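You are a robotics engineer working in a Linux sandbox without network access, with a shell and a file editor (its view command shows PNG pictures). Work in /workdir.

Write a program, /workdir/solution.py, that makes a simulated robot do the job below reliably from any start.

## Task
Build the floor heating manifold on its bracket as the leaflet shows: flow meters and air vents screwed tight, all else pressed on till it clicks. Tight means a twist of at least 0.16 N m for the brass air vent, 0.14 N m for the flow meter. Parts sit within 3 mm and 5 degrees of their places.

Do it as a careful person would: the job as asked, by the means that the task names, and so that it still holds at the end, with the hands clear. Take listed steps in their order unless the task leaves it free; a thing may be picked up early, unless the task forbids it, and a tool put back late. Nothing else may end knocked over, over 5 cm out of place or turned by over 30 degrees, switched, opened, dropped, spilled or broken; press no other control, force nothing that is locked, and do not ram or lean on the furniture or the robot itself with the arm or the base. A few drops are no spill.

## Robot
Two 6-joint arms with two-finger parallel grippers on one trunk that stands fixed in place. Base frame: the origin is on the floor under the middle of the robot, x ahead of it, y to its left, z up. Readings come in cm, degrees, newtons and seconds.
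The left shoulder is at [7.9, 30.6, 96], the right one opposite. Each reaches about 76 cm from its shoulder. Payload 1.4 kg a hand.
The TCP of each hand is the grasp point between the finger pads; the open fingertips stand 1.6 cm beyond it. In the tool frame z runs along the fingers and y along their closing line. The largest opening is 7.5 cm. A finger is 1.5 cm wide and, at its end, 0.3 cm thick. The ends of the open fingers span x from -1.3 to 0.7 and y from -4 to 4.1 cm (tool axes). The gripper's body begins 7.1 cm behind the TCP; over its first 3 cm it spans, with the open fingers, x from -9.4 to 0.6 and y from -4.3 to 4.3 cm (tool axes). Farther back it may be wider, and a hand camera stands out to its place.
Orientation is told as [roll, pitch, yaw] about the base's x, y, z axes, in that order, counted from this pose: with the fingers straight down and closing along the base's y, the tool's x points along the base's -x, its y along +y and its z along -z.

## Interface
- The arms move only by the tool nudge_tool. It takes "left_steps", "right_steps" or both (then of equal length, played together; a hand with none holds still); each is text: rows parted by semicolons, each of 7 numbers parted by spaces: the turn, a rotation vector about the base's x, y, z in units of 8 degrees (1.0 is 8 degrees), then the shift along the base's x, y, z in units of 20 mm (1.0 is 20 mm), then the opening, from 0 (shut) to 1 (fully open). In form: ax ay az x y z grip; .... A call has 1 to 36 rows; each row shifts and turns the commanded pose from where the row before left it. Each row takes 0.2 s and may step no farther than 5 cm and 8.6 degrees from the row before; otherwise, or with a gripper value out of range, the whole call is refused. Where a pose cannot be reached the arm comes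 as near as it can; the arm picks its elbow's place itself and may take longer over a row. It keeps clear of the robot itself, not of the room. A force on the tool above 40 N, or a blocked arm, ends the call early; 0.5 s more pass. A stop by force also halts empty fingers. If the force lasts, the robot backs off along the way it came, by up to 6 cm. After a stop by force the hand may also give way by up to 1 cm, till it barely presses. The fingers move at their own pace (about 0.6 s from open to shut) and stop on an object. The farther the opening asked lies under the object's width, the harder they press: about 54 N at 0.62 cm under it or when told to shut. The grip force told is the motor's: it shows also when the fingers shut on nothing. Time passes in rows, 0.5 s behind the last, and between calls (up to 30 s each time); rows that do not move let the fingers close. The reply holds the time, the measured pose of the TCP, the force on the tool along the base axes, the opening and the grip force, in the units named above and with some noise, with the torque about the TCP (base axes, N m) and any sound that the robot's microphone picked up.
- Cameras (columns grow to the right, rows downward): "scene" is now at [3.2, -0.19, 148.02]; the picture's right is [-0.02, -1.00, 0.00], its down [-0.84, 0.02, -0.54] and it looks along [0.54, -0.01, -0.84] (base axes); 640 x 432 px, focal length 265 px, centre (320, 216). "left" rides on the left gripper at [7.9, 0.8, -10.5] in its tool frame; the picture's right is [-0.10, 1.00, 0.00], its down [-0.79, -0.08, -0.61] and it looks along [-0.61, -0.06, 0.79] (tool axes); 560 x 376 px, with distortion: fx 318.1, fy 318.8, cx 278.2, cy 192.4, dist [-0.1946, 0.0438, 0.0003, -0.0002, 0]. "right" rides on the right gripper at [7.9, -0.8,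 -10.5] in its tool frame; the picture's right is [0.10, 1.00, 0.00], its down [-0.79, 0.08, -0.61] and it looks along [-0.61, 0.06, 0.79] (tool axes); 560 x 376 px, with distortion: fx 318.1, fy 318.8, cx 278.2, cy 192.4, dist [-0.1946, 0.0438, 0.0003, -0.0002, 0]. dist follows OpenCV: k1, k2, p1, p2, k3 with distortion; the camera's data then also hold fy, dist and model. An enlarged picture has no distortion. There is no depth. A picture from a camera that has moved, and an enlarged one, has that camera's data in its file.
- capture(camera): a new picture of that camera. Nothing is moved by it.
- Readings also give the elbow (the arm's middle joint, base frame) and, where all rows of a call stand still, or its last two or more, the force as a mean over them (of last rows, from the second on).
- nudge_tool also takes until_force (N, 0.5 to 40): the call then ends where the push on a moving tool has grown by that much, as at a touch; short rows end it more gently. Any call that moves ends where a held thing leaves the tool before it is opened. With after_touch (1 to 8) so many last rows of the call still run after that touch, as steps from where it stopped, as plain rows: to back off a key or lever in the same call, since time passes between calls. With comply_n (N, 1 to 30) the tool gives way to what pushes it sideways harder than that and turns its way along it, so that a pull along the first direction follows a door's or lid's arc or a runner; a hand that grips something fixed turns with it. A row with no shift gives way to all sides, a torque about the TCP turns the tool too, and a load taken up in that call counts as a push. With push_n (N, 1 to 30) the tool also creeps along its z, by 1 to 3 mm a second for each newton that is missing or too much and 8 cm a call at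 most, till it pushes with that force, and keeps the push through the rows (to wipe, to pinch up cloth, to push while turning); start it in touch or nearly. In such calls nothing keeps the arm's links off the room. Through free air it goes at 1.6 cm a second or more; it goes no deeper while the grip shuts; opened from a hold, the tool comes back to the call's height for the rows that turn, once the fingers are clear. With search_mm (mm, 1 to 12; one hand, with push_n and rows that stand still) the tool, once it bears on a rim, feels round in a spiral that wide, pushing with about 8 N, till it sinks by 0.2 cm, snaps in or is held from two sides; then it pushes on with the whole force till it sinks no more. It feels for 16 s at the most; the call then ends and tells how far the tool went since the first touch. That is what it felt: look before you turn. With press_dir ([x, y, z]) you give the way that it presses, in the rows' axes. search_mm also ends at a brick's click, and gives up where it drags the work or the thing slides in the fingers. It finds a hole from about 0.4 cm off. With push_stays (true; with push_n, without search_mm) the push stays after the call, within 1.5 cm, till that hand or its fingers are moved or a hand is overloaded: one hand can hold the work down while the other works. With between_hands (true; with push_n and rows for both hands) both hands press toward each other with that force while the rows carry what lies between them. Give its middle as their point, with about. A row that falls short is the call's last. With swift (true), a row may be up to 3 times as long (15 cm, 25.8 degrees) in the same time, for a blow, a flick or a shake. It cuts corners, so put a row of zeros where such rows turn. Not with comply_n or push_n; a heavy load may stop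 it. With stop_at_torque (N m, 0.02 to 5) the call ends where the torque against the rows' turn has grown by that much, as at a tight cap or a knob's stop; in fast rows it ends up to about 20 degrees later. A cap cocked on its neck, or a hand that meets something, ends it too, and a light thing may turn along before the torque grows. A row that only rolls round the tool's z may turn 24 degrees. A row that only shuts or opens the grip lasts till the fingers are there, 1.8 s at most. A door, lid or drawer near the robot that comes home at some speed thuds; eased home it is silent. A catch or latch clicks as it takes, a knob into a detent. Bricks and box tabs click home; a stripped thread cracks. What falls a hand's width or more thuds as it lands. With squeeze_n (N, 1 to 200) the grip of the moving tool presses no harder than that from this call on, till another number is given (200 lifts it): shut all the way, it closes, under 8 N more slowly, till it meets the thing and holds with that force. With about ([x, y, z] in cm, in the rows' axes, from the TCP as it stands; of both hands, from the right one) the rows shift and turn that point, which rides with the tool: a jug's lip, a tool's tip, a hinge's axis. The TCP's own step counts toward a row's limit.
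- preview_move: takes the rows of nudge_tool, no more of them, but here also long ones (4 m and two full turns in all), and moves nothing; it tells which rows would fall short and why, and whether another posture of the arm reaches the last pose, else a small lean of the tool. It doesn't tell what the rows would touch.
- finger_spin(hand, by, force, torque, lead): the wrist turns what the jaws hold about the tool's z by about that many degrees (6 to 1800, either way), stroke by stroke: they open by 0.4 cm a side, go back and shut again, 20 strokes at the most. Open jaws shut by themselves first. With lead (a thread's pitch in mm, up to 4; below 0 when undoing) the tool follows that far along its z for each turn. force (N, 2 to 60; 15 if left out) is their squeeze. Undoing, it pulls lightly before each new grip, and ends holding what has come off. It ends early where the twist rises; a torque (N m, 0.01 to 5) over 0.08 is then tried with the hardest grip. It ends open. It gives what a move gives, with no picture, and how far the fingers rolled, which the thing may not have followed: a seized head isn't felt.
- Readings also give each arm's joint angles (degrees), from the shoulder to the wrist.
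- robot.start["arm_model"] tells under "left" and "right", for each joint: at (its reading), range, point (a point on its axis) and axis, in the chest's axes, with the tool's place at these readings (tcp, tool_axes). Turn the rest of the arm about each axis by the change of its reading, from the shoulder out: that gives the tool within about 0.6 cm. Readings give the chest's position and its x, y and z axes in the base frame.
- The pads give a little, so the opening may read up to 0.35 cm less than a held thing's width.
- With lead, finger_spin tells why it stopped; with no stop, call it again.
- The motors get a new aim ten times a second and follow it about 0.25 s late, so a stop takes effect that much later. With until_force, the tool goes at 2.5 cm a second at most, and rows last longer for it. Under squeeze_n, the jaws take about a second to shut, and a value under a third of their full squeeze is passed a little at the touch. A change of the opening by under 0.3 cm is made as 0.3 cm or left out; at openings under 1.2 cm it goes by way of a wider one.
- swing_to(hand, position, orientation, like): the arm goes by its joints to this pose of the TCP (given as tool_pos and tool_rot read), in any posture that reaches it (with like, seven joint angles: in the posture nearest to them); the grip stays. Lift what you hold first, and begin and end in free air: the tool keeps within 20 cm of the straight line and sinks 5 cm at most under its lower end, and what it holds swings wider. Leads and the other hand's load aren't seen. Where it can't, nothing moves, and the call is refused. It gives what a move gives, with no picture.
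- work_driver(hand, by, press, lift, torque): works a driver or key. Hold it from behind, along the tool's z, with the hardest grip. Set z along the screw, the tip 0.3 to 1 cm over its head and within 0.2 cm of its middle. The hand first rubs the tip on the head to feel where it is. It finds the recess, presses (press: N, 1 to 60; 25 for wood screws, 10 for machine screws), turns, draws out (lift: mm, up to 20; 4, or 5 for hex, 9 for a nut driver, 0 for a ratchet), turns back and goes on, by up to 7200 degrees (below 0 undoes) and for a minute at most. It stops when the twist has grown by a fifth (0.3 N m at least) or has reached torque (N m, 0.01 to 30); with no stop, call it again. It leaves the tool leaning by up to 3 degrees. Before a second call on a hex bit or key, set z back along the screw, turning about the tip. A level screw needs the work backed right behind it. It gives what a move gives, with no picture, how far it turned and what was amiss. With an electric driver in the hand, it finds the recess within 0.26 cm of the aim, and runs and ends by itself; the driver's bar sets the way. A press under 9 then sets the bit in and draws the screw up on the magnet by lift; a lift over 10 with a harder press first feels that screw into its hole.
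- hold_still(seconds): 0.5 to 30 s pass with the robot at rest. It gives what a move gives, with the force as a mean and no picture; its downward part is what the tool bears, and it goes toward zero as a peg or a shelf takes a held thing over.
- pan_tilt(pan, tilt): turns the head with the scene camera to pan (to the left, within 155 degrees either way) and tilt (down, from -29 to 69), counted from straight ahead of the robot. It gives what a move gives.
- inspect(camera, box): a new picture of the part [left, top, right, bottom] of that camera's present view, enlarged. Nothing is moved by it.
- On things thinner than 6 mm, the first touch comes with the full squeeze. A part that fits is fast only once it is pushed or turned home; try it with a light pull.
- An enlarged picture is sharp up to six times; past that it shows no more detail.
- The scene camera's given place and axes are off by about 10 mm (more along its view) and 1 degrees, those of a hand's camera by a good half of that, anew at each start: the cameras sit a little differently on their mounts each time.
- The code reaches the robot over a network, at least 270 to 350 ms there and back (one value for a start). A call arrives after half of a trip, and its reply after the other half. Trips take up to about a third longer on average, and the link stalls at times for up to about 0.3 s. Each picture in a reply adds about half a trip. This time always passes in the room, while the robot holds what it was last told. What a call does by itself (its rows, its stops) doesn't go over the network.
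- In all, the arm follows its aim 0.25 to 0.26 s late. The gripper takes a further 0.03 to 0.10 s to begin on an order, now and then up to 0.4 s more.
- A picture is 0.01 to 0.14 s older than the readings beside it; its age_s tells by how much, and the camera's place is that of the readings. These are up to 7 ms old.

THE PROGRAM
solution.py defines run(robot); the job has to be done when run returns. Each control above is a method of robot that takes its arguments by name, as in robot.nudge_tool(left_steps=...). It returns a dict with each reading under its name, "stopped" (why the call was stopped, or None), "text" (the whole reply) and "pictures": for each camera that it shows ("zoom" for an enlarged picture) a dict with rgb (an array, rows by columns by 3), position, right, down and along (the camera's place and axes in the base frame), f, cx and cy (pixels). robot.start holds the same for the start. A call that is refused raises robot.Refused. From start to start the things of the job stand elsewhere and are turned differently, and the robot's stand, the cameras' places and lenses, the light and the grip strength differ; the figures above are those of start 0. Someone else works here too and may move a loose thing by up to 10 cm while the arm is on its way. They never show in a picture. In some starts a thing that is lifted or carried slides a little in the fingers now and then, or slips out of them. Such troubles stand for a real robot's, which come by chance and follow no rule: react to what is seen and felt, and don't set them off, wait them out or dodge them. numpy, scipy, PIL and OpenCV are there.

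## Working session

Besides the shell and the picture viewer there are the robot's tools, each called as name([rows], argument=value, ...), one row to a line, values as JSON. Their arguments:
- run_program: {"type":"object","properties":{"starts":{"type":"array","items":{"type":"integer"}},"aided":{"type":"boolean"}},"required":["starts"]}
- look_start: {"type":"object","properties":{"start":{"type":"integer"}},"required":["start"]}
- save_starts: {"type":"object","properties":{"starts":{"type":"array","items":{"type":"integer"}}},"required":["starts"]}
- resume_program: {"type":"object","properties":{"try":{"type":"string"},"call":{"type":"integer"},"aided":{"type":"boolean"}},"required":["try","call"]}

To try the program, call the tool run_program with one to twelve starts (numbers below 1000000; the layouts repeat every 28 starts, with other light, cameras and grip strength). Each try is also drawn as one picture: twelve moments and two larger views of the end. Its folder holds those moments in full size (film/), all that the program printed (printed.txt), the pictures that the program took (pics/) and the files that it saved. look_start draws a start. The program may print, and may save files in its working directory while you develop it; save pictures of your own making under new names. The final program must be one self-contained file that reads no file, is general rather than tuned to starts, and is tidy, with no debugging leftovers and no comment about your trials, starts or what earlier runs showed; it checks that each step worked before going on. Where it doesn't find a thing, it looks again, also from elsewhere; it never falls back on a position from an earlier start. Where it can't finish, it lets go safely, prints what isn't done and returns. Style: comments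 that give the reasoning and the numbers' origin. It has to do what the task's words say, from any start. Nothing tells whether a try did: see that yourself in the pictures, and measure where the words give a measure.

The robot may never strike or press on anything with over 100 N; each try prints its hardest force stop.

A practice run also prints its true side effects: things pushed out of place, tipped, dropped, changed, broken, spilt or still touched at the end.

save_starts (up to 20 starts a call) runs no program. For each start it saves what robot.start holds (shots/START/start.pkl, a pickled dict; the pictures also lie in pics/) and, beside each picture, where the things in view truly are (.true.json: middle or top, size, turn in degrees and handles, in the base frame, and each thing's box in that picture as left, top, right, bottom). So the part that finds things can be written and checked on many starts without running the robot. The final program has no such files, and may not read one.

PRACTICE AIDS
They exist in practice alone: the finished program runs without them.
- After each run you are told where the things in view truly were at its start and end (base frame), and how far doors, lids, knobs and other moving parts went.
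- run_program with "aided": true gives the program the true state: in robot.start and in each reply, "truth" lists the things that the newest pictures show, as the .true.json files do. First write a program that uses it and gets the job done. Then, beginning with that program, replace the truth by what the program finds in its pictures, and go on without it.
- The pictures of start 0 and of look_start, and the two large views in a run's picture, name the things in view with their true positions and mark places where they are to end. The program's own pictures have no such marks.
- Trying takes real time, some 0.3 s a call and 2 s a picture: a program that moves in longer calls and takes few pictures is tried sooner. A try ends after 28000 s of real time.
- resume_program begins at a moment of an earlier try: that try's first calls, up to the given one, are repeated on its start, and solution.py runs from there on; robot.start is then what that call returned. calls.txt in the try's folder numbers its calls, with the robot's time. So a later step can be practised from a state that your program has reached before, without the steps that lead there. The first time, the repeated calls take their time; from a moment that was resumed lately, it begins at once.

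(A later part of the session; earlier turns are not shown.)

run_program(starts=[200,201,202,203,204,205,206,207,208,209])

```text
start 200: the program ran to its end; ended at 2172 s after 941 calls; force stops 0; side effects: none; picture: runs/065_start200/film.png
truly, at the start (base frame, cm): red flow bar middle [48.6, 28.8, 78.3], turned 6.0 degrees; blue return bar middle [49.4, 20.8, 78.3], turned 6.0 degrees; flow meter middle [67.7, -27.3, 78.6], turned -90.0 degrees; flow meter middle [67.7, -33.3, 78.6], turned -90.0 degrees; flow meter middle [67.7, -39.3, 78.6], turned -90.0 degrees; red locking collar middle [42.6, 9.0, 74.9], turned -102.0 degrees; red locking collar middle [43.3, 0.9, 74.9], turned -68.0 degrees; red locking collar middle [43.5, -10.5, 74.9], turned -61.0 degrees; brass air vent middle [61.7, -27.3, 78.3], turned -90.0 degrees; white valve head middle [45.4, -21.1, 76.7], turned -65.0 degrees; white valve head middle [42.7, -28.9, 76.7], turned -96.0 degrees; white valve head middle [46.1, -35.6, 76.7], turned -102.0 degrees; red thermometer middle [55.2, -27.2, 75.8], turned -90.0 degrees; blue thermometer middle [55.2, -39.2, 75.8], turned -90.0 degrees; bar rest middle [49.7, 24.9, 75.3], turned -84.0 degrees; drilled parts block middle [61.4, -33.3, 75.1], turned -90.0 degrees
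truly, at the end (base frame, cm): red flow bar middle [62.5, -0.8, 84.3], turned -90.0 degrees; blue return bar middle [52.5, -0.8, 80.3], turned -90.0 degrees; flow meter middle [62.5, -1.5, 89.0], turned -5.0 degrees; flow meter middle [62.5, 4.0, 89.0], turned -56.0 degrees; flow meter middle [62.5, -7.0, 89.0], turned -56.0 degrees; red locking collar middle [62.5, -7.0, 87.9], turned -108.0 degrees; red locking collar middle [62.5, 4.0, 87.9], turned -75.0 degrees; red locking collar middle [62.5, -1.5, 87.9], turned -32.0 degrees; brass air vent middle [62.5, -13.3, 88.7], turned -100.0 degrees; brass air vent middle [52.5, -13.3, 84.7], turned -106.0 degrees; white valve head middle [52.5, 4.0, 84.8], turned -28.0 degrees; white valve head middle [52.5, -1.5, 84.9], turned -57.0 degrees; white valve head middle [52.5, -7.0, 84.9], turned -101.0 degrees; red thermometer middle [62.5, 10.3, 87.5], turned -74.0 degrees; blue thermometer middle [52.5, 10.3, 83.5], turned -96.0 degrees; bar rest middle [49.7, 24.9, 75.3], turned -84.0 degrees
blue bar, front rail: left arm stopped in row 4 (left hand): the held thing left the tool; the commanded pose is now the measured one
valve head, middle boss: the valve head is not where it was
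The manifold is built.

start 201: the program ran to its end; ended at 2040 s after 909 calls; force stops 0; side effects: none; picture: runs/065_start201/film.png
truly, at the start (base frame, cm): red flow bar middle [54.1, 33.0, 78.3], turned -6.0 degrees; blue return bar middle [53.3, 25.0, 78.3], turned -6.0 degrees; flow meter middle [64.8, -25.0, 78.6], turned -81.0 degrees; flow meter middle [65.7, -31.0, 78.6], turned -81.0 degrees; flow meter middle [66.6, -36.9, 78.6], turned -81.0 degrees; red locking collar middle [39.6, 8.2, 74.9], turned -91.0 degrees; red locking collar middle [45.1, -14.2, 74.9], turned -80.0 degrees; red locking collar middle [43.9, -1.6, 74.9], turned -109.0 degrees; brass air vent middle [58.8, -25.9, 78.3], turned -81.0 degrees; brass air vent middle [60.6, -37.8, 78.3], turned -81.0 degrees; white valve head middle [44.4, -21.7, 76.7], turned -109.0 degrees; white valve head middle [42.2, -29.9, 76.7], turned -81.0 degrees; white valve head middle [40.8, -39.0, 76.7], turned -89.0 degrees; red thermometer middle [52.4, -26.9, 75.8], turned -81.0 degrees; blue thermometer middle [54.2, -38.8, 75.8], turned -81.0 degrees; drilled parts block middle [59.5, -31.9, 75.1], turned -81.0 degrees
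truly, at the end (base frame, cm): red flow bar middle [62.5, -0.8, 84.3], turned -90.0 degrees; blue return bar middle [52.5, -0.8, 80.3], turned -90.0 degrees; flow meter middle [62.5, -1.5, 89.0], turned -60.0 degrees; flow meter middle [62.5, 4.0, 89.0], turned -37.0 degrees; flow meter middle [62.5, -7.0, 89.0], turned -7.0 degrees; red locking collar middle [62.5, 4.0, 87.9], turned -79.0 degrees; red locking collar middle [62.5, -7.0, 87.9], turned -57.0 degrees; red locking collar middle [62.5, -1.5, 87.9], turned -170.0 degrees; brass air vent middle [62.5, -13.3, 88.7], turned -83.0 degrees; brass air vent middle [52.4, -13.3, 84.7], turned -97.0 degrees; white valve head middle [52.5, 4.0, 84.8], turned -58.0 degrees; white valve head middle [52.5, -1.5, 84.9], turned -8.0 degrees; white valve head middle [52.5, -7.0, 84.8], turned -38.0 degrees; red thermometer middle [62.5, 10.3, 87.5], turned -66.0 degrees; blue thermometer middle [52.6, 10.3, 83.5], turned -69.0 degrees; bar rest middle [54.5, 28.9, 75.3], turned -96.0 degrees
collar, left meter: the collar is not where it was
The manifold is built.

start 202: the program ran to its end; ended at 2062 s after 917 calls; force stops 0; side effects: none; picture: runs/065_start202/film.png
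truly, at the start (base frame, cm): red flow bar middle [55.5, 31.1, 78.3], turned -5.0 degrees; blue return bar middle [54.8, 23.1, 78.3], turned -5.0 degrees; flow meter middle [68.9, -24.3, 78.6], turned -94.0 degrees; flow meter middle [68.5, -30.3, 78.6], turned -94.0 degrees; red locking collar middle [41.7, 4.5, 74.9], turned -114.0 degrees; red locking collar middle [45.9, -1.7, 74.9], turned -81.0 degrees; red locking collar middle [42.1, -12.8, 74.9], turned -69.0 degrees; brass air vent middle [62.9, -23.9, 78.3], turned -94.0 degrees; brass air vent middle [62.0, -35.8, 78.3], turned -94.0 degrees; white valve head middle [41.3, -20.8, 76.7], turned -81.0 degrees; white valve head middle [48.1, -29.2, 76.7], turned -70.0 degrees; white valve head middle [41.3, -39.6, 76.7], turned -79.0 degrees; red thermometer middle [56.5, -23.4, 75.8], turned -94.0 degrees; blue thermometer middle [55.5, -35.3, 75.8], turned -94.0 degrees; drilled parts block middle [62.2, -29.8, 75.1], turned -94.0 degrees; bar rest middle [55.9, 27.1, 75.3], turned -95.0 degrees
truly, at the end (base frame, cm): red flow bar middle [62.5, -0.8, 84.3], turned -90.0 degrees; blue return bar middle [52.5, -0.8, 80.3], turned -90.0 degrees; flow meter middle [62.5, -1.5, 89.0], turned -71.0 degrees; flow meter middle [62.5, 4.0, 89.0], turned -44.0 degrees; flow meter middle [62.5, -7.0, 89.0], turned -67.0 degrees; red locking collar middle [62.5, -1.5, 87.9], turned -100.0 degrees; red locking collar middle [62.5, 4.0, 87.9], turned -115.0 degrees; red locking collar middle [62.5, -7.0, 87.9], turned -40.0 degrees; brass air vent middle [62.5, -13.3, 88.7], turned -42.0 degrees; brass air vent middle [52.5, -13.3, 84.7], turned -109.0 degrees; white valve head middle [52.5, 4.0, 84.9],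 turned -41.0 degrees; white valve head middle [52.5, -1.5, 84.9], turned -34.0 degrees; white valve head middle [52.5, -7.0, 84.8], turned -80.0 degrees; red thermometer middle [62.5, 10.3, 87.5], turned -94.0 degrees; blue thermometer middle [52.5, 10.3, 83.5], turned -102.0 degrees; bar rest middle [55.9, 27.1, 75.3], turned -95.0 degrees
valve head, left boss: right arm stopped in row 18 (right hand): the held thing left the tool; the commanded pose is now the measured one
The manifold is built.

start 203: the program ran to its end; ended at 1852 s after 844 calls; force stops 0; side effects: heat collar on the floor; picture: runs/065_start203/film.png
truly, at the start (base frame, cm): red flow bar middle [48.5, 21.2, 78.3], turned 4.0 degrees; blue return bar middle [49.0, 13.2, 78.3], turned 4.0 degrees; flow meter middle [66.2, -32.8, 78.6], turned -105.0 degrees; flow meter middle [64.6, -38.6, 78.6], turned -105.0 degrees; flow meter middle [63.1, -44.4, 78.6], turned -105.0 degrees; red locking collar middle [46.2, 1.0, 74.9], turned -59.0 degrees; red locking collar middle [45.6, -7.5, 74.9], turned -102.0 degrees; red locking collar middle [39.5, -3.9, 74.9], turned -86.0 degrees; brass air vent middle [60.4, -31.3, 78.3], turned -105.0 degrees; brass air vent middle [57.3, -42.9, 78.3], turned -105.0 degrees; white valve head middle [43.1, -20.9, 76.7], turned -116.0 degrees; white valve head middle [41.1, -33.7, 76.7], turned -73.0 degrees; white valve head middle [42.4, -40.9, 76.7], turned -87.0 degrees; red thermometer middle [54.1, -29.7, 75.8], turned -105.0 degrees; blue thermometer middle [51.0, -41.3, 75.8], turned -105.0 degrees; bar rest middle [49.5, 17.3, 75.3], turned -86.0 degrees
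truly, at the end (base frame, cm): red flow bar middle [62.5, -5.8, 84.3], turned -90.0 degrees; blue return bar middle [52.5, -5.8, 80.3], turned -90.0 degrees; flow meter middle [62.5, -1.0, 89.0], turned -55.0 degrees; flow meter middle [62.5, -6.5, 89.0], turned -38.0 degrees; flow meter middle [62.5, -12.0, 89.0], turned -68.0 degrees; red locking collar middle [132.4, 30.6, 1.7], turned -22.0 degrees; red locking collar middle [62.5, -1.0, 87.9], turned -95.0 degrees; red locking collar middle [62.5, -6.5, 87.9], turned -117.0 degrees; brass air vent middle [62.5, -18.3, 88.7], turned -56.0 degrees; brass air vent middle [52.5, -18.3, 84.7], turned -84.0 degrees; white valve head middle [43.1, -20.9, 76.7], turned -116.0 degrees; white valve head middle [41.1, -33.7, 76.7], turned -73.0 degrees; white valve head middle [42.4, -40.9, 76.7], turned -87.0 degrees; red thermometer middle [54.1, -29.7, 75.8], turned -105.0 degrees; blue thermometer middle [51.0, -41.3, 75.8], turned -105.0 degrees; bar rest middle [49.5, 17.3, 75.3], turned -86.0 degrees
collar, left meter: right arm stopped in row 19 (right hand): the held thing left the tool; the commanded pose is now the measured one
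collar, right meter: no collar is in sight
collar, right meter: no collar is in sight
collar, right meter: no collar is in sight
collar, right meter: no collar is in sight
collar, right meter: no collar is in sight
collar, right meter: no collar is in sight
collar, right meter: no collar is in sight
collar, right meter: no collar is in sight
collar, right meter: no collar is in sight
Not done: collar (right meter); valve head (left boss); valve head (middle boss); valve head (right boss); red thermometer (red bar); blue thermometer (blue bar)

start 204: the program ran to its end; ended at 2012 s after 887 calls; force stops 0; side effects: none; picture: runs/065_start204/film.png
truly, at the start (base frame, cm): red flow bar middle [49.7, 32.8, 78.3], turned 1.0 degrees; blue return bar middle [49.8, 24.8, 78.3], turned 1.0 degrees; flow meter middle [66.3, -24.1, 78.6], turned -96.0 degrees; flow meter middle [65.7, -30.1, 78.6], turned -96.0 degrees; flow meter middle [65.1, -36.1, 78.6], turned -96.0 degrees; red locking collar middle [40.2, 5.5, 74.9], turned -72.0 degrees; red locking collar middle [43.1, -0.6, 74.9], turned -80.0 degrees; red locking collar middle [41.8, -8.6, 74.9], turned -77.0 degrees; brass air vent middle [60.3, -23.5, 78.3], turned -96.0 degrees; brass air vent middle [59.2, -35.5, 78.3], turned -96.0 degrees; white valve head middle [45.3, -19.6, 76.7], turned -119.0 degrees; white valve head middle [42.7, -27.4, 76.7], turned -80.0 degrees; white valve head middle [41.6, -36.7, 76.7], turned -65.0 degrees; red thermometer middle [53.9, -22.9, 75.8], turned -96.0 degrees; blue thermometer middle [52.7, -34.9, 75.8], turned -96.0 degrees; drilled parts block middle [59.5, -29.5, 75.1], turned -96.0 degrees
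truly, at the end (base frame, cm): red flow bar middle [62.5, -0.8, 84.3], turned -90.0 degrees; blue return bar middle [52.5, -0.8, 80.3], turned -90.0 degrees; flow meter middle [62.5, -1.5, 89.0], turned -60.0 degrees; flow meter middle [62.5, 4.0, 89.0], turned -41.0 degrees; flow meter middle [62.5, -7.0, 89.0], turned -72.0 degrees; red locking collar middle [62.5, -7.0, 87.9], turned -111.0 degrees; red locking collar middle [62.5, 4.0, 87.9], turned -115.0 degrees; red locking collar middle [62.5, -1.5, 87.9], turned -62.0 degrees; brass air vent middle [62.5, -13.3, 88.7], turned -81.0 degrees; brass air vent middle [52.5, -13.3, 84.7], turned -122.0 degrees; white valve head middle [52.5, 4.0, 84.9], turned -68.0 degrees; white valve head middle [52.4, -1.5, 84.9], turned -29.0 degrees; white valve head middle [52.5, -7.0, 84.9], turned -14.0 degrees; red thermometer middle [62.5, 10.3, 87.5], turned -126.0 degrees; blue thermometer middle [52.6, 10.3, 83.5], turned -59.0 degrees; bar rest middle [50.5, 28.8, 75.3], turned -89.0 degrees
red bar, rear rail: left arm stopped in row 6 (left hand): the held thing left the tool; the commanded pose is now the measured one
The manifold is built.

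start 205: the program ran to its end; ended at 2031 s after 915 calls; force stops 0; side effects: none; picture: runs/065_start205/film.png
truly, at the start (base frame, cm): red flow bar middle [55.0, 34.0, 78.3], turned -6.0 degrees; blue return bar middle [54.1, 26.0, 78.3], turned -6.0 degrees; flow meter middle [63.5, -22.8, 78.6], turned -78.0 degrees; flow meter middle [64.8, -28.6, 78.6], turned -78.0 degrees; flow meter middle [66.0, -34.5, 78.6], turned -78.0 degrees; red locking collar middle [42.8, 13.6, 74.9], turned -94.0 degrees; red locking collar middle [44.9, 5.9, 74.9], turned -113.0 degrees; red locking collar middle [46.0, -9.1, 74.9], turned -101.0 degrees; brass air vent middle [57.6, -24.0, 78.3], turned -78.0 degrees; white valve head middle [41.2, -20.8, 76.7], turned -102.0 degrees; white valve head middle [44.3, -29.8, 76.7], turned -86.0 degrees; white valve head middle [41.0, -40.0, 76.7], turned -89.0 degrees; red thermometer middle [51.3, -25.4, 75.8], turned -78.0 degrees; blue thermometer middle [53.8, -37.1, 75.8], turned -78.0 degrees; drilled parts block middle [58.6, -30.0, 75.1], turned -78.0 degrees; bar rest middle [55.3, 29.9, 75.3], turned -96.0 degrees
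truly, at the end (base frame, cm): red flow bar middle [62.5, -0.8, 84.3], turned -90.0 degrees; blue return bar middle [52.5, -0.8, 80.3], turned -90.0 degrees; flow meter middle [62.5, -1.5, 89.0], turned -71.0 degrees; flow meter middle [62.5, 4.0, 89.0], turned -41.0 degrees; flow meter middle [62.5, -7.0, 89.0], turned -4.0 degrees; red locking collar middle [62.5, -7.0, 87.9], turned -117.0 degrees; red locking collar middle [62.5, 4.0, 87.9], turned -140.0 degrees; red locking collar middle [62.5, -1.5, 87.9], turned -85.0 degrees; brass air vent middle [62.5, -13.3, 88.7], turned 5.0 degrees; brass air vent middle [52.5, -13.3, 84.7], turned -100.0 degrees; white valve head middle [52.5, 4.0, 84.8], turned -103.0 degrees; white valve head middle [52.5, -1.5, 84.8], turned -37.0 degrees; white valve head middle [52.5, -7.0, 84.9], turned -89.0 degrees; red thermometer middle [62.5, 10.3, 87.5], turned -71.0 degrees; blue thermometer middle [52.5, 10.3, 83.5], turned -71.0 degrees; bar rest middle [55.3, 29.9, 75.3], turned -96.0 degrees
valve head, middle boss: right arm stopped in row 23 (right hand): the held thing left the tool; the commanded pose is now the measured one
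The manifold is built.

start 206: the program ran to its end; ended at 2047 s after 876 calls; force stops 0; side effects: none; picture: runs/065_start206/film.png
truly, at the start (base frame, cm): red flow bar middle [55.9, 29.3, 78.3], turned -7.0 degrees; blue return bar middle [54.9, 21.4, 78.3], turned -7.0 degrees; flow meter middle [64.4, -25.8, 78.6], turned -69.0 degrees; flow meter middle [66.5, -31.4, 78.6], turned -69.0 degrees; flow meter middle [68.7, -37.0, 78.6], turned -69.0 degrees; red locking collar middle [44.8, 6.8, 74.9], turned -77.0 degrees; red locking collar middle [46.4, -3.1, 74.9], turned -91.0 degrees; red locking collar middle [44.0, -13.1, 74.9], turned -115.0 degrees; brass air vent middle [58.8, -28.0, 78.3], turned -69.0 degrees; brass air vent middle [63.0, -39.2, 78.3], turned -69.0 degrees; white valve head middle [45.0, -23.4, 76.7], turned -92.0 degrees; white valve head middle [44.7, -30.4, 76.7], turned -100.0 degrees; white valve head middle [45.1, -38.9, 76.7], turned -108.0 degrees; red thermometer middle [52.7, -30.3, 75.8], turned -69.0 degrees; blue thermometer middle [57.0, -41.5, 75.8], turned -69.0 degrees; drilled parts block middle [60.7, -33.7, 75.1], turned -69.0 degrees
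truly, at the end (base frame, cm): red flow bar middle [62.5, -0.8, 84.3], turned -90.0 degrees; blue return bar middle [52.5, -0.8, 80.3], turned -90.0 degrees; flow meter middle [62.5, -1.5, 89.0], turned 2.0 degrees; flow meter middle [62.5, 4.0, 89.0], turned -24.0 degrees; flow meter middle [62.5, -7.0, 89.0], turned -8.0 degrees; red locking collar middle [62.5, -1.5, 87.9], turned -80.0 degrees; red locking collar middle [62.5, 4.0, 87.9], turned -114.0 degrees; red locking collar middle [62.5, -7.0, 87.9], turned -93.0 degrees; brass air vent middle [62.5, -13.3, 88.7], turned -93.0 degrees; brass air vent middle [52.5, -13.3, 84.7], turned -72.0 degrees; white valve head middle [52.5, 4.0, 84.8], turned -55.0 degrees; white valve head middle [52.5, -1.5, 84.8], turned -63.0 degrees; white valve head middle [52.5, -7.0, 84.9], turned -109.0 degrees; red thermometer middle [62.5, 10.3, 87.5], turned -63.0 degrees; blue thermometer middle [52.5, 10.3, 83.5], turned -85.0 degrees; bar rest middle [56.2, 25.3, 75.3], turned -97.0 degrees
The manifold is built.

start 207: the program ran to its end; ended at 1915 s after 820 calls; force stops 0; side effects: none; picture: runs/065_start207/film.png
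truly, at the start (base frame, cm): red flow bar middle [46.1, 24.1, 78.3], turned 21.0 degrees; blue return bar middle [49.0, 16.6, 78.3], turned 21.0 degrees; flow meter middle [58.6, -26.8, 78.6], turned -94.0 degrees; flow meter middle [58.2, -32.8, 78.6], turned -94.0 degrees; flow meter middle [57.9, -38.7, 78.6], turned -94.0 degrees; red locking collar middle [40.6, 3.5, 74.9], turned -59.0 degrees; red locking collar middle [40.3, -6.7, 74.9], turned -96.0 degrees; red locking collar middle [37.8, -13.7, 74.9], turned -86.0 degrees; brass air vent middle [52.6, -26.4, 78.3], turned -94.0 degrees; brass air vent middle [51.9, -38.4, 78.3], turned -94.0 degrees; white valve head middle [35.5, -22.5, 76.7], turned -78.0 degrees; white valve head middle [38.6, -33.6, 76.7], turned -79.0 degrees; white valve head middle [38.0, -43.7, 76.7], turned -79.0 degrees; red thermometer middle [46.1, -26.0, 75.8], turned -94.0 degrees; blue thermometer middle [45.4, -37.9, 75.8], turned -94.0 degrees; drilled parts block middle [52.0, -32.4, 75.1], turned -94.0 degrees
truly, at the end (base frame, cm): red flow bar middle [57.5, -5.8, 84.3], turned -90.0 degrees; blue return bar middle [47.5, -5.8, 80.3], turned -90.0 degrees; flow meter middle [57.5, -6.5, 89.0], turned -84.0 degrees; flow meter middle [57.5, -1.0, 89.0], turned -41.0 degrees; flow meter middle [57.5, -12.0, 89.0], turned -100.0 degrees; red locking collar middle [57.5, -1.0, 87.9], turned -81.0 degrees; red locking collar middle [57.5, -6.5, 87.9], turned -103.0 degrees; red locking collar middle [57.5, -12.0, 87.9], turned -57.0 degrees; brass air vent middle [57.6, -18.3, 88.7], turned -93.0 degrees; brass air vent middle [47.4, -18.3, 84.7], turned -131.0 degrees; white valve head middle [47.5, -1.0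, 84.9], turned -26.0 degrees; white valve head middle [47.5, -6.5, 84.9], turned -78.0 degrees; white valve head middle [47.4, -12.1, 84.9], turned 11.0 degrees; red thermometer middle [57.4, 5.3, 87.5], turned -107.0 degrees; blue thermometer middle [47.6, 5.3, 83.5], turned -79.0 degrees; bar rest middle [48.3, 20.7, 75.3], turned -69.0 degrees
The manifold is built.

start 208: the program ran to its end; ended at 2064 s after 900 calls; force stops 0; side effects: none; picture: runs/065_start208/film.png
truly, at the start (base frame, cm): red flow bar middle [49.2, 32.1, 78.3], turned -1.0 degrees; blue return bar middle [49.0, 24.1, 78.3], turned -1.0 degrees; flow meter middle [65.9, -25.8, 78.6], turned -88.0 degrees; flow meter middle [66.2, -31.8, 78.6], turned -88.0 degrees; flow meter middle [66.4, -37.8, 78.6], turned -88.0 degrees; red locking collar middle [44.7, 13.1, 74.9], turned -116.0 degrees; red locking collar middle [44.7, 4.8, 74.9], turned -74.0 degrees; red locking collar middle [44.3, -15.8, 74.9], turned -120.0 degrees; brass air vent middle [59.9, -26.0, 78.3], turned -88.0 degrees; brass air vent middle [60.4, -38.0, 78.3], turned -88.0 degrees; white valve head middle [41.4, -23.0, 76.7], turned -88.0 degrees; white valve head middle [46.7, -30.3, 76.7], turned -80.0 degrees; white valve head middle [46.7, -39.4, 76.7], turned -76.0 degrees; red thermometer middle [53.4, -26.3, 75.8], turned -88.0 degrees; blue thermometer middle [53.9, -38.3, 75.8], turned -88.0 degrees; bar rest middle [49.9, 28.1, 75.3], turned -91.0 degrees
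truly, at the end (base frame, cm): red flow bar middle [62.5, -0.8, 84.3], turned -90.0 degrees; blue return bar middle [52.5, -0.8, 80.3], turned -90.0 degrees; flow meter middle [62.5, 4.0, 89.0], turned -34.0 degrees; flow meter middle [62.5, -1.5, 89.0], turned -37.0 degrees; flow meter middle [62.5, -7.0, 89.0], turned -8.0 degrees; red locking collar middle [62.5, -1.5, 87.9], turned -137.0 degrees; red locking collar middle [62.5, 4.0, 87.9], turned -87.0 degrees; red locking collar middle [62.5, -7.0, 87.9], turned -78.0 degrees; brass air vent middle [62.5, -13.3, 88.7], turned -64.0 degrees; brass air vent middle [52.5, -13.3, 84.7], turned -140.0 degrees; white valve head middle [52.5, 4.0, 84.9], turned -88.0 degrees; white valve head middle [52.4, -1.5, 84.9], turned -28.0 degrees; white valve head middle [52.5, -7.0, 84.8], turned -9.0 degrees; red thermometer middle [62.5, 10.3, 87.5], turned -87.0 degrees; blue thermometer middle [52.5, 10.3, 83.5], turned -102.0 degrees; bar rest middle [49.9, 28.1, 75.3], turned -91.0 degrees
The manifold is built.

start 209: the program ran to its end; ended at 1965 s after 865 calls; force stops 0; side effects: none; picture: runs/065_start209/film.png
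truly, at the start (base frame, cm): red flow bar middle [52.4, 23.5, 78.3], turned 18.0 degrees; blue return bar middle [54.9, 15.9, 78.3], turned 18.0 degrees; flow meter middle [67.1, -28.8, 78.6], turned -102.0 degrees; flow meter middle [65.9, -34.7, 78.6], turned -102.0 degrees; red locking collar middle [45.0, 3.7, 74.9], turned -67.0 degrees; red locking collar middle [44.6, -7.7, 74.9], turned -82.0 degrees; red locking collar middle [44.3, -2.4, 74.9], turned -92.0 degrees; brass air vent middle [61.2, -27.6, 78.3], turned -102.0 degrees; white valve head middle [40.3, -20.1, 76.7], turned -74.0 degrees; white valve head middle [45.4, -26.4, 76.7], turned -94.0 degrees; white valve head middle [41.7, -40.3, 76.7], turned -66.0 degrees; red thermometer middle [54.9, -26.2, 75.8], turned -102.0 degrees; blue thermometer middle [52.4, -38.0, 75.8], turned -102.0 degrees; drilled parts block middle [59.8, -33.4, 75.1], turned -102.0 degrees; bar rest middle [54.4, 20.0, 75.3], turned -72.0 degrees
truly, at the end (base frame, cm): red flow bar middle [62.5, -5.8, 84.3], turned -90.0 degrees; blue return bar middle [52.5, -5.8, 80.3], turned -90.0 degrees; flow meter middle [62.5, -1.0, 89.0], turned -48.0 degrees; flow meter middle [62.5, -6.5, 89.0], turned -36.0 degrees; flow meter middle [62.5, -12.0, 89.0], turned -65.0 degrees; red locking collar middle [62.5, -1.0, 87.9], turned -74.0 degrees; red locking collar middle [62.5, -6.5, 87.9], turned -89.0 degrees; red locking collar middle [62.5, -12.0, 87.9], turned -100.0 degrees; brass air vent middle [62.5, -18.3, 88.7], turned -72.0 degrees; brass air vent middle [52.4, -18.3, 84.7], turned -80.0 degrees; white valve head middle [52.5, -1.0, 84.8], turned -76.0 degrees; white valve head middle [52.5, -6.5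, 84.8], turned -42.0 degrees; white valve head middle [52.5, -12.0, 84.9], turned -66.0 degrees; red thermometer middle [62.5, 5.3, 87.5], turned -124.0 degrees; blue thermometer middle [52.6, 5.3, 83.5], turned -80.0 degrees; bar rest middle [54.4, 20.0, 75.3], turned -72.0 degrees
valve head, middle boss: the valve head is not where it was
The manifold is built.
```

View /workdir/runs/065_start205/film.png

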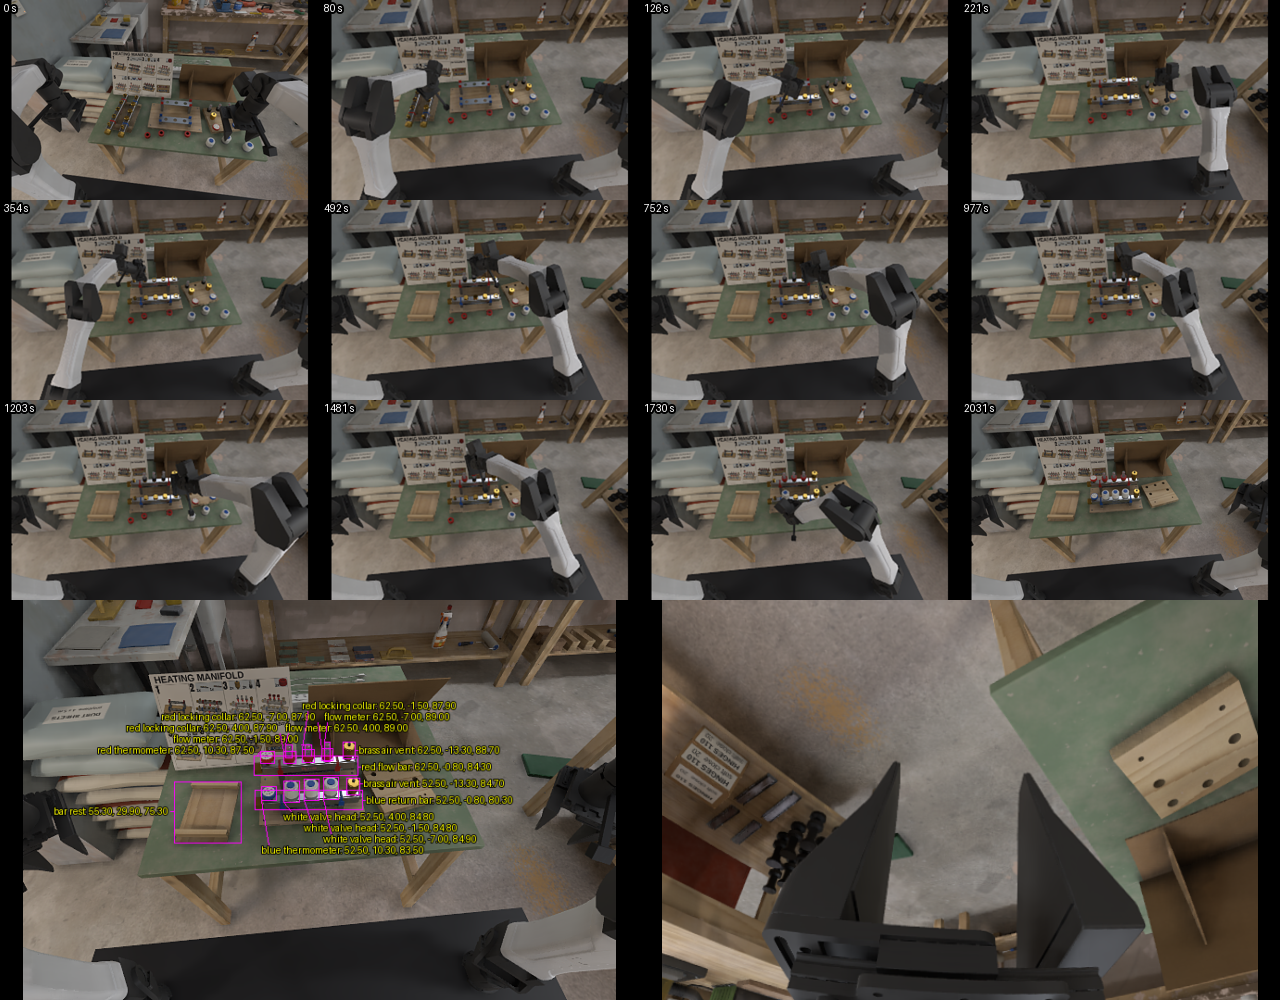

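```bash
cd /workdir; ls runs/065_start203/ runs/065_start203/film; head -c 1500 runs/065_start203/calls.txt; grep -n "left the" runs/065_start203/calls.txt | head
```

```text
runs/065_start203/:
calls.txt
film
film.png
pics
printed.txt
solution.py

runs/065_start203/film:
00_0s.png
01_41s.png
02_132s.png
03_194s.png
04_289s.png
05_444s.png
06_611s.png
07_935s.png
08_1096s.png
09_1290s.png
10_1590s.png
11_1852s.png
1 2.0 s nudge_tool
2 4.5 s nudge_tool
3 6.0 s pan_tilt
4 6.2 s capture
5 6.7 s inspect
6 8.1 s inspect
7 13.6 s nudge_tool
8 13.9 s capture
9 19.8 s nudge_tool
10 20.1 s capture
11 24.1 s nudge_tool
12 24.4 s capture
13 30.2 s nudge_tool
14 34.8 s nudge_tool
15 35.1 s capture
16 40.6 s nudge_tool
17 40.9 s capture
18 44.9 s nudge_tool
19 45.2 s capture
20 50.5 s nudge_tool
21 50.8 s inspect
22 51.4 s inspect
23 51.9 s inspect
24 84.7 s nudge_tool
25 85.0 s capture
26 88.2 s nudge_tool
27 88.5 s capture
28 90.8 s nudge_tool
29 91.1 s inspect
30 93.0 s nudge_tool
31 94.7 s nudge_tool
32 103.7 s nudge_tool
33 105.0 s nudge_tool
34 106.6 s nudge_tool
35 107.0 s capture
36 108.9 s nudge_tool
37 109.2 s capture
38 111.9 s nudge_tool
39 113.3 s nudge_tool
40 113.6 s capture
41 116.0 s nudge_tool
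42 117.8 s nudge_tool
43 119.1 s nudge_tool
44 120.3 s nudge_tool
45 122.3 s nudge_tool
46 124.3 s nudge_tool
47 126.3 s nudge_tool
48 128.3 s nudge_tool
49 130.2 s nudge_tool
50 131.8 s nudge_tool
51 133.1 s nudge_tool
52 135.3 s nudge_tool
53 135.7 s capture
54 143.9 s nudge_tool
55 144.2 s capture
56 147.5 s nudge_tool
57 147.8 s capture
58 150.5 s nudge_tool
59 150.8 s inspect
60 153.1 s nudge_tool
61 154.7 s nudge_tool
62 163.9 s nudge_tool
63 165.5 s nudge_tool
64 167.2 s nudge_tool
65 168.6 s nudge_tool
66 170.1 s nudge_tool
67 170.4 s capture
68 173.1 s nudge_tool
69 174.6 s nudge_tool
70 174.8 s capture
71 177.4 s nudge_tool
72 179.2 s nudge_tool
73 180.4 s nudge_tool
74 181.6 s nud
```

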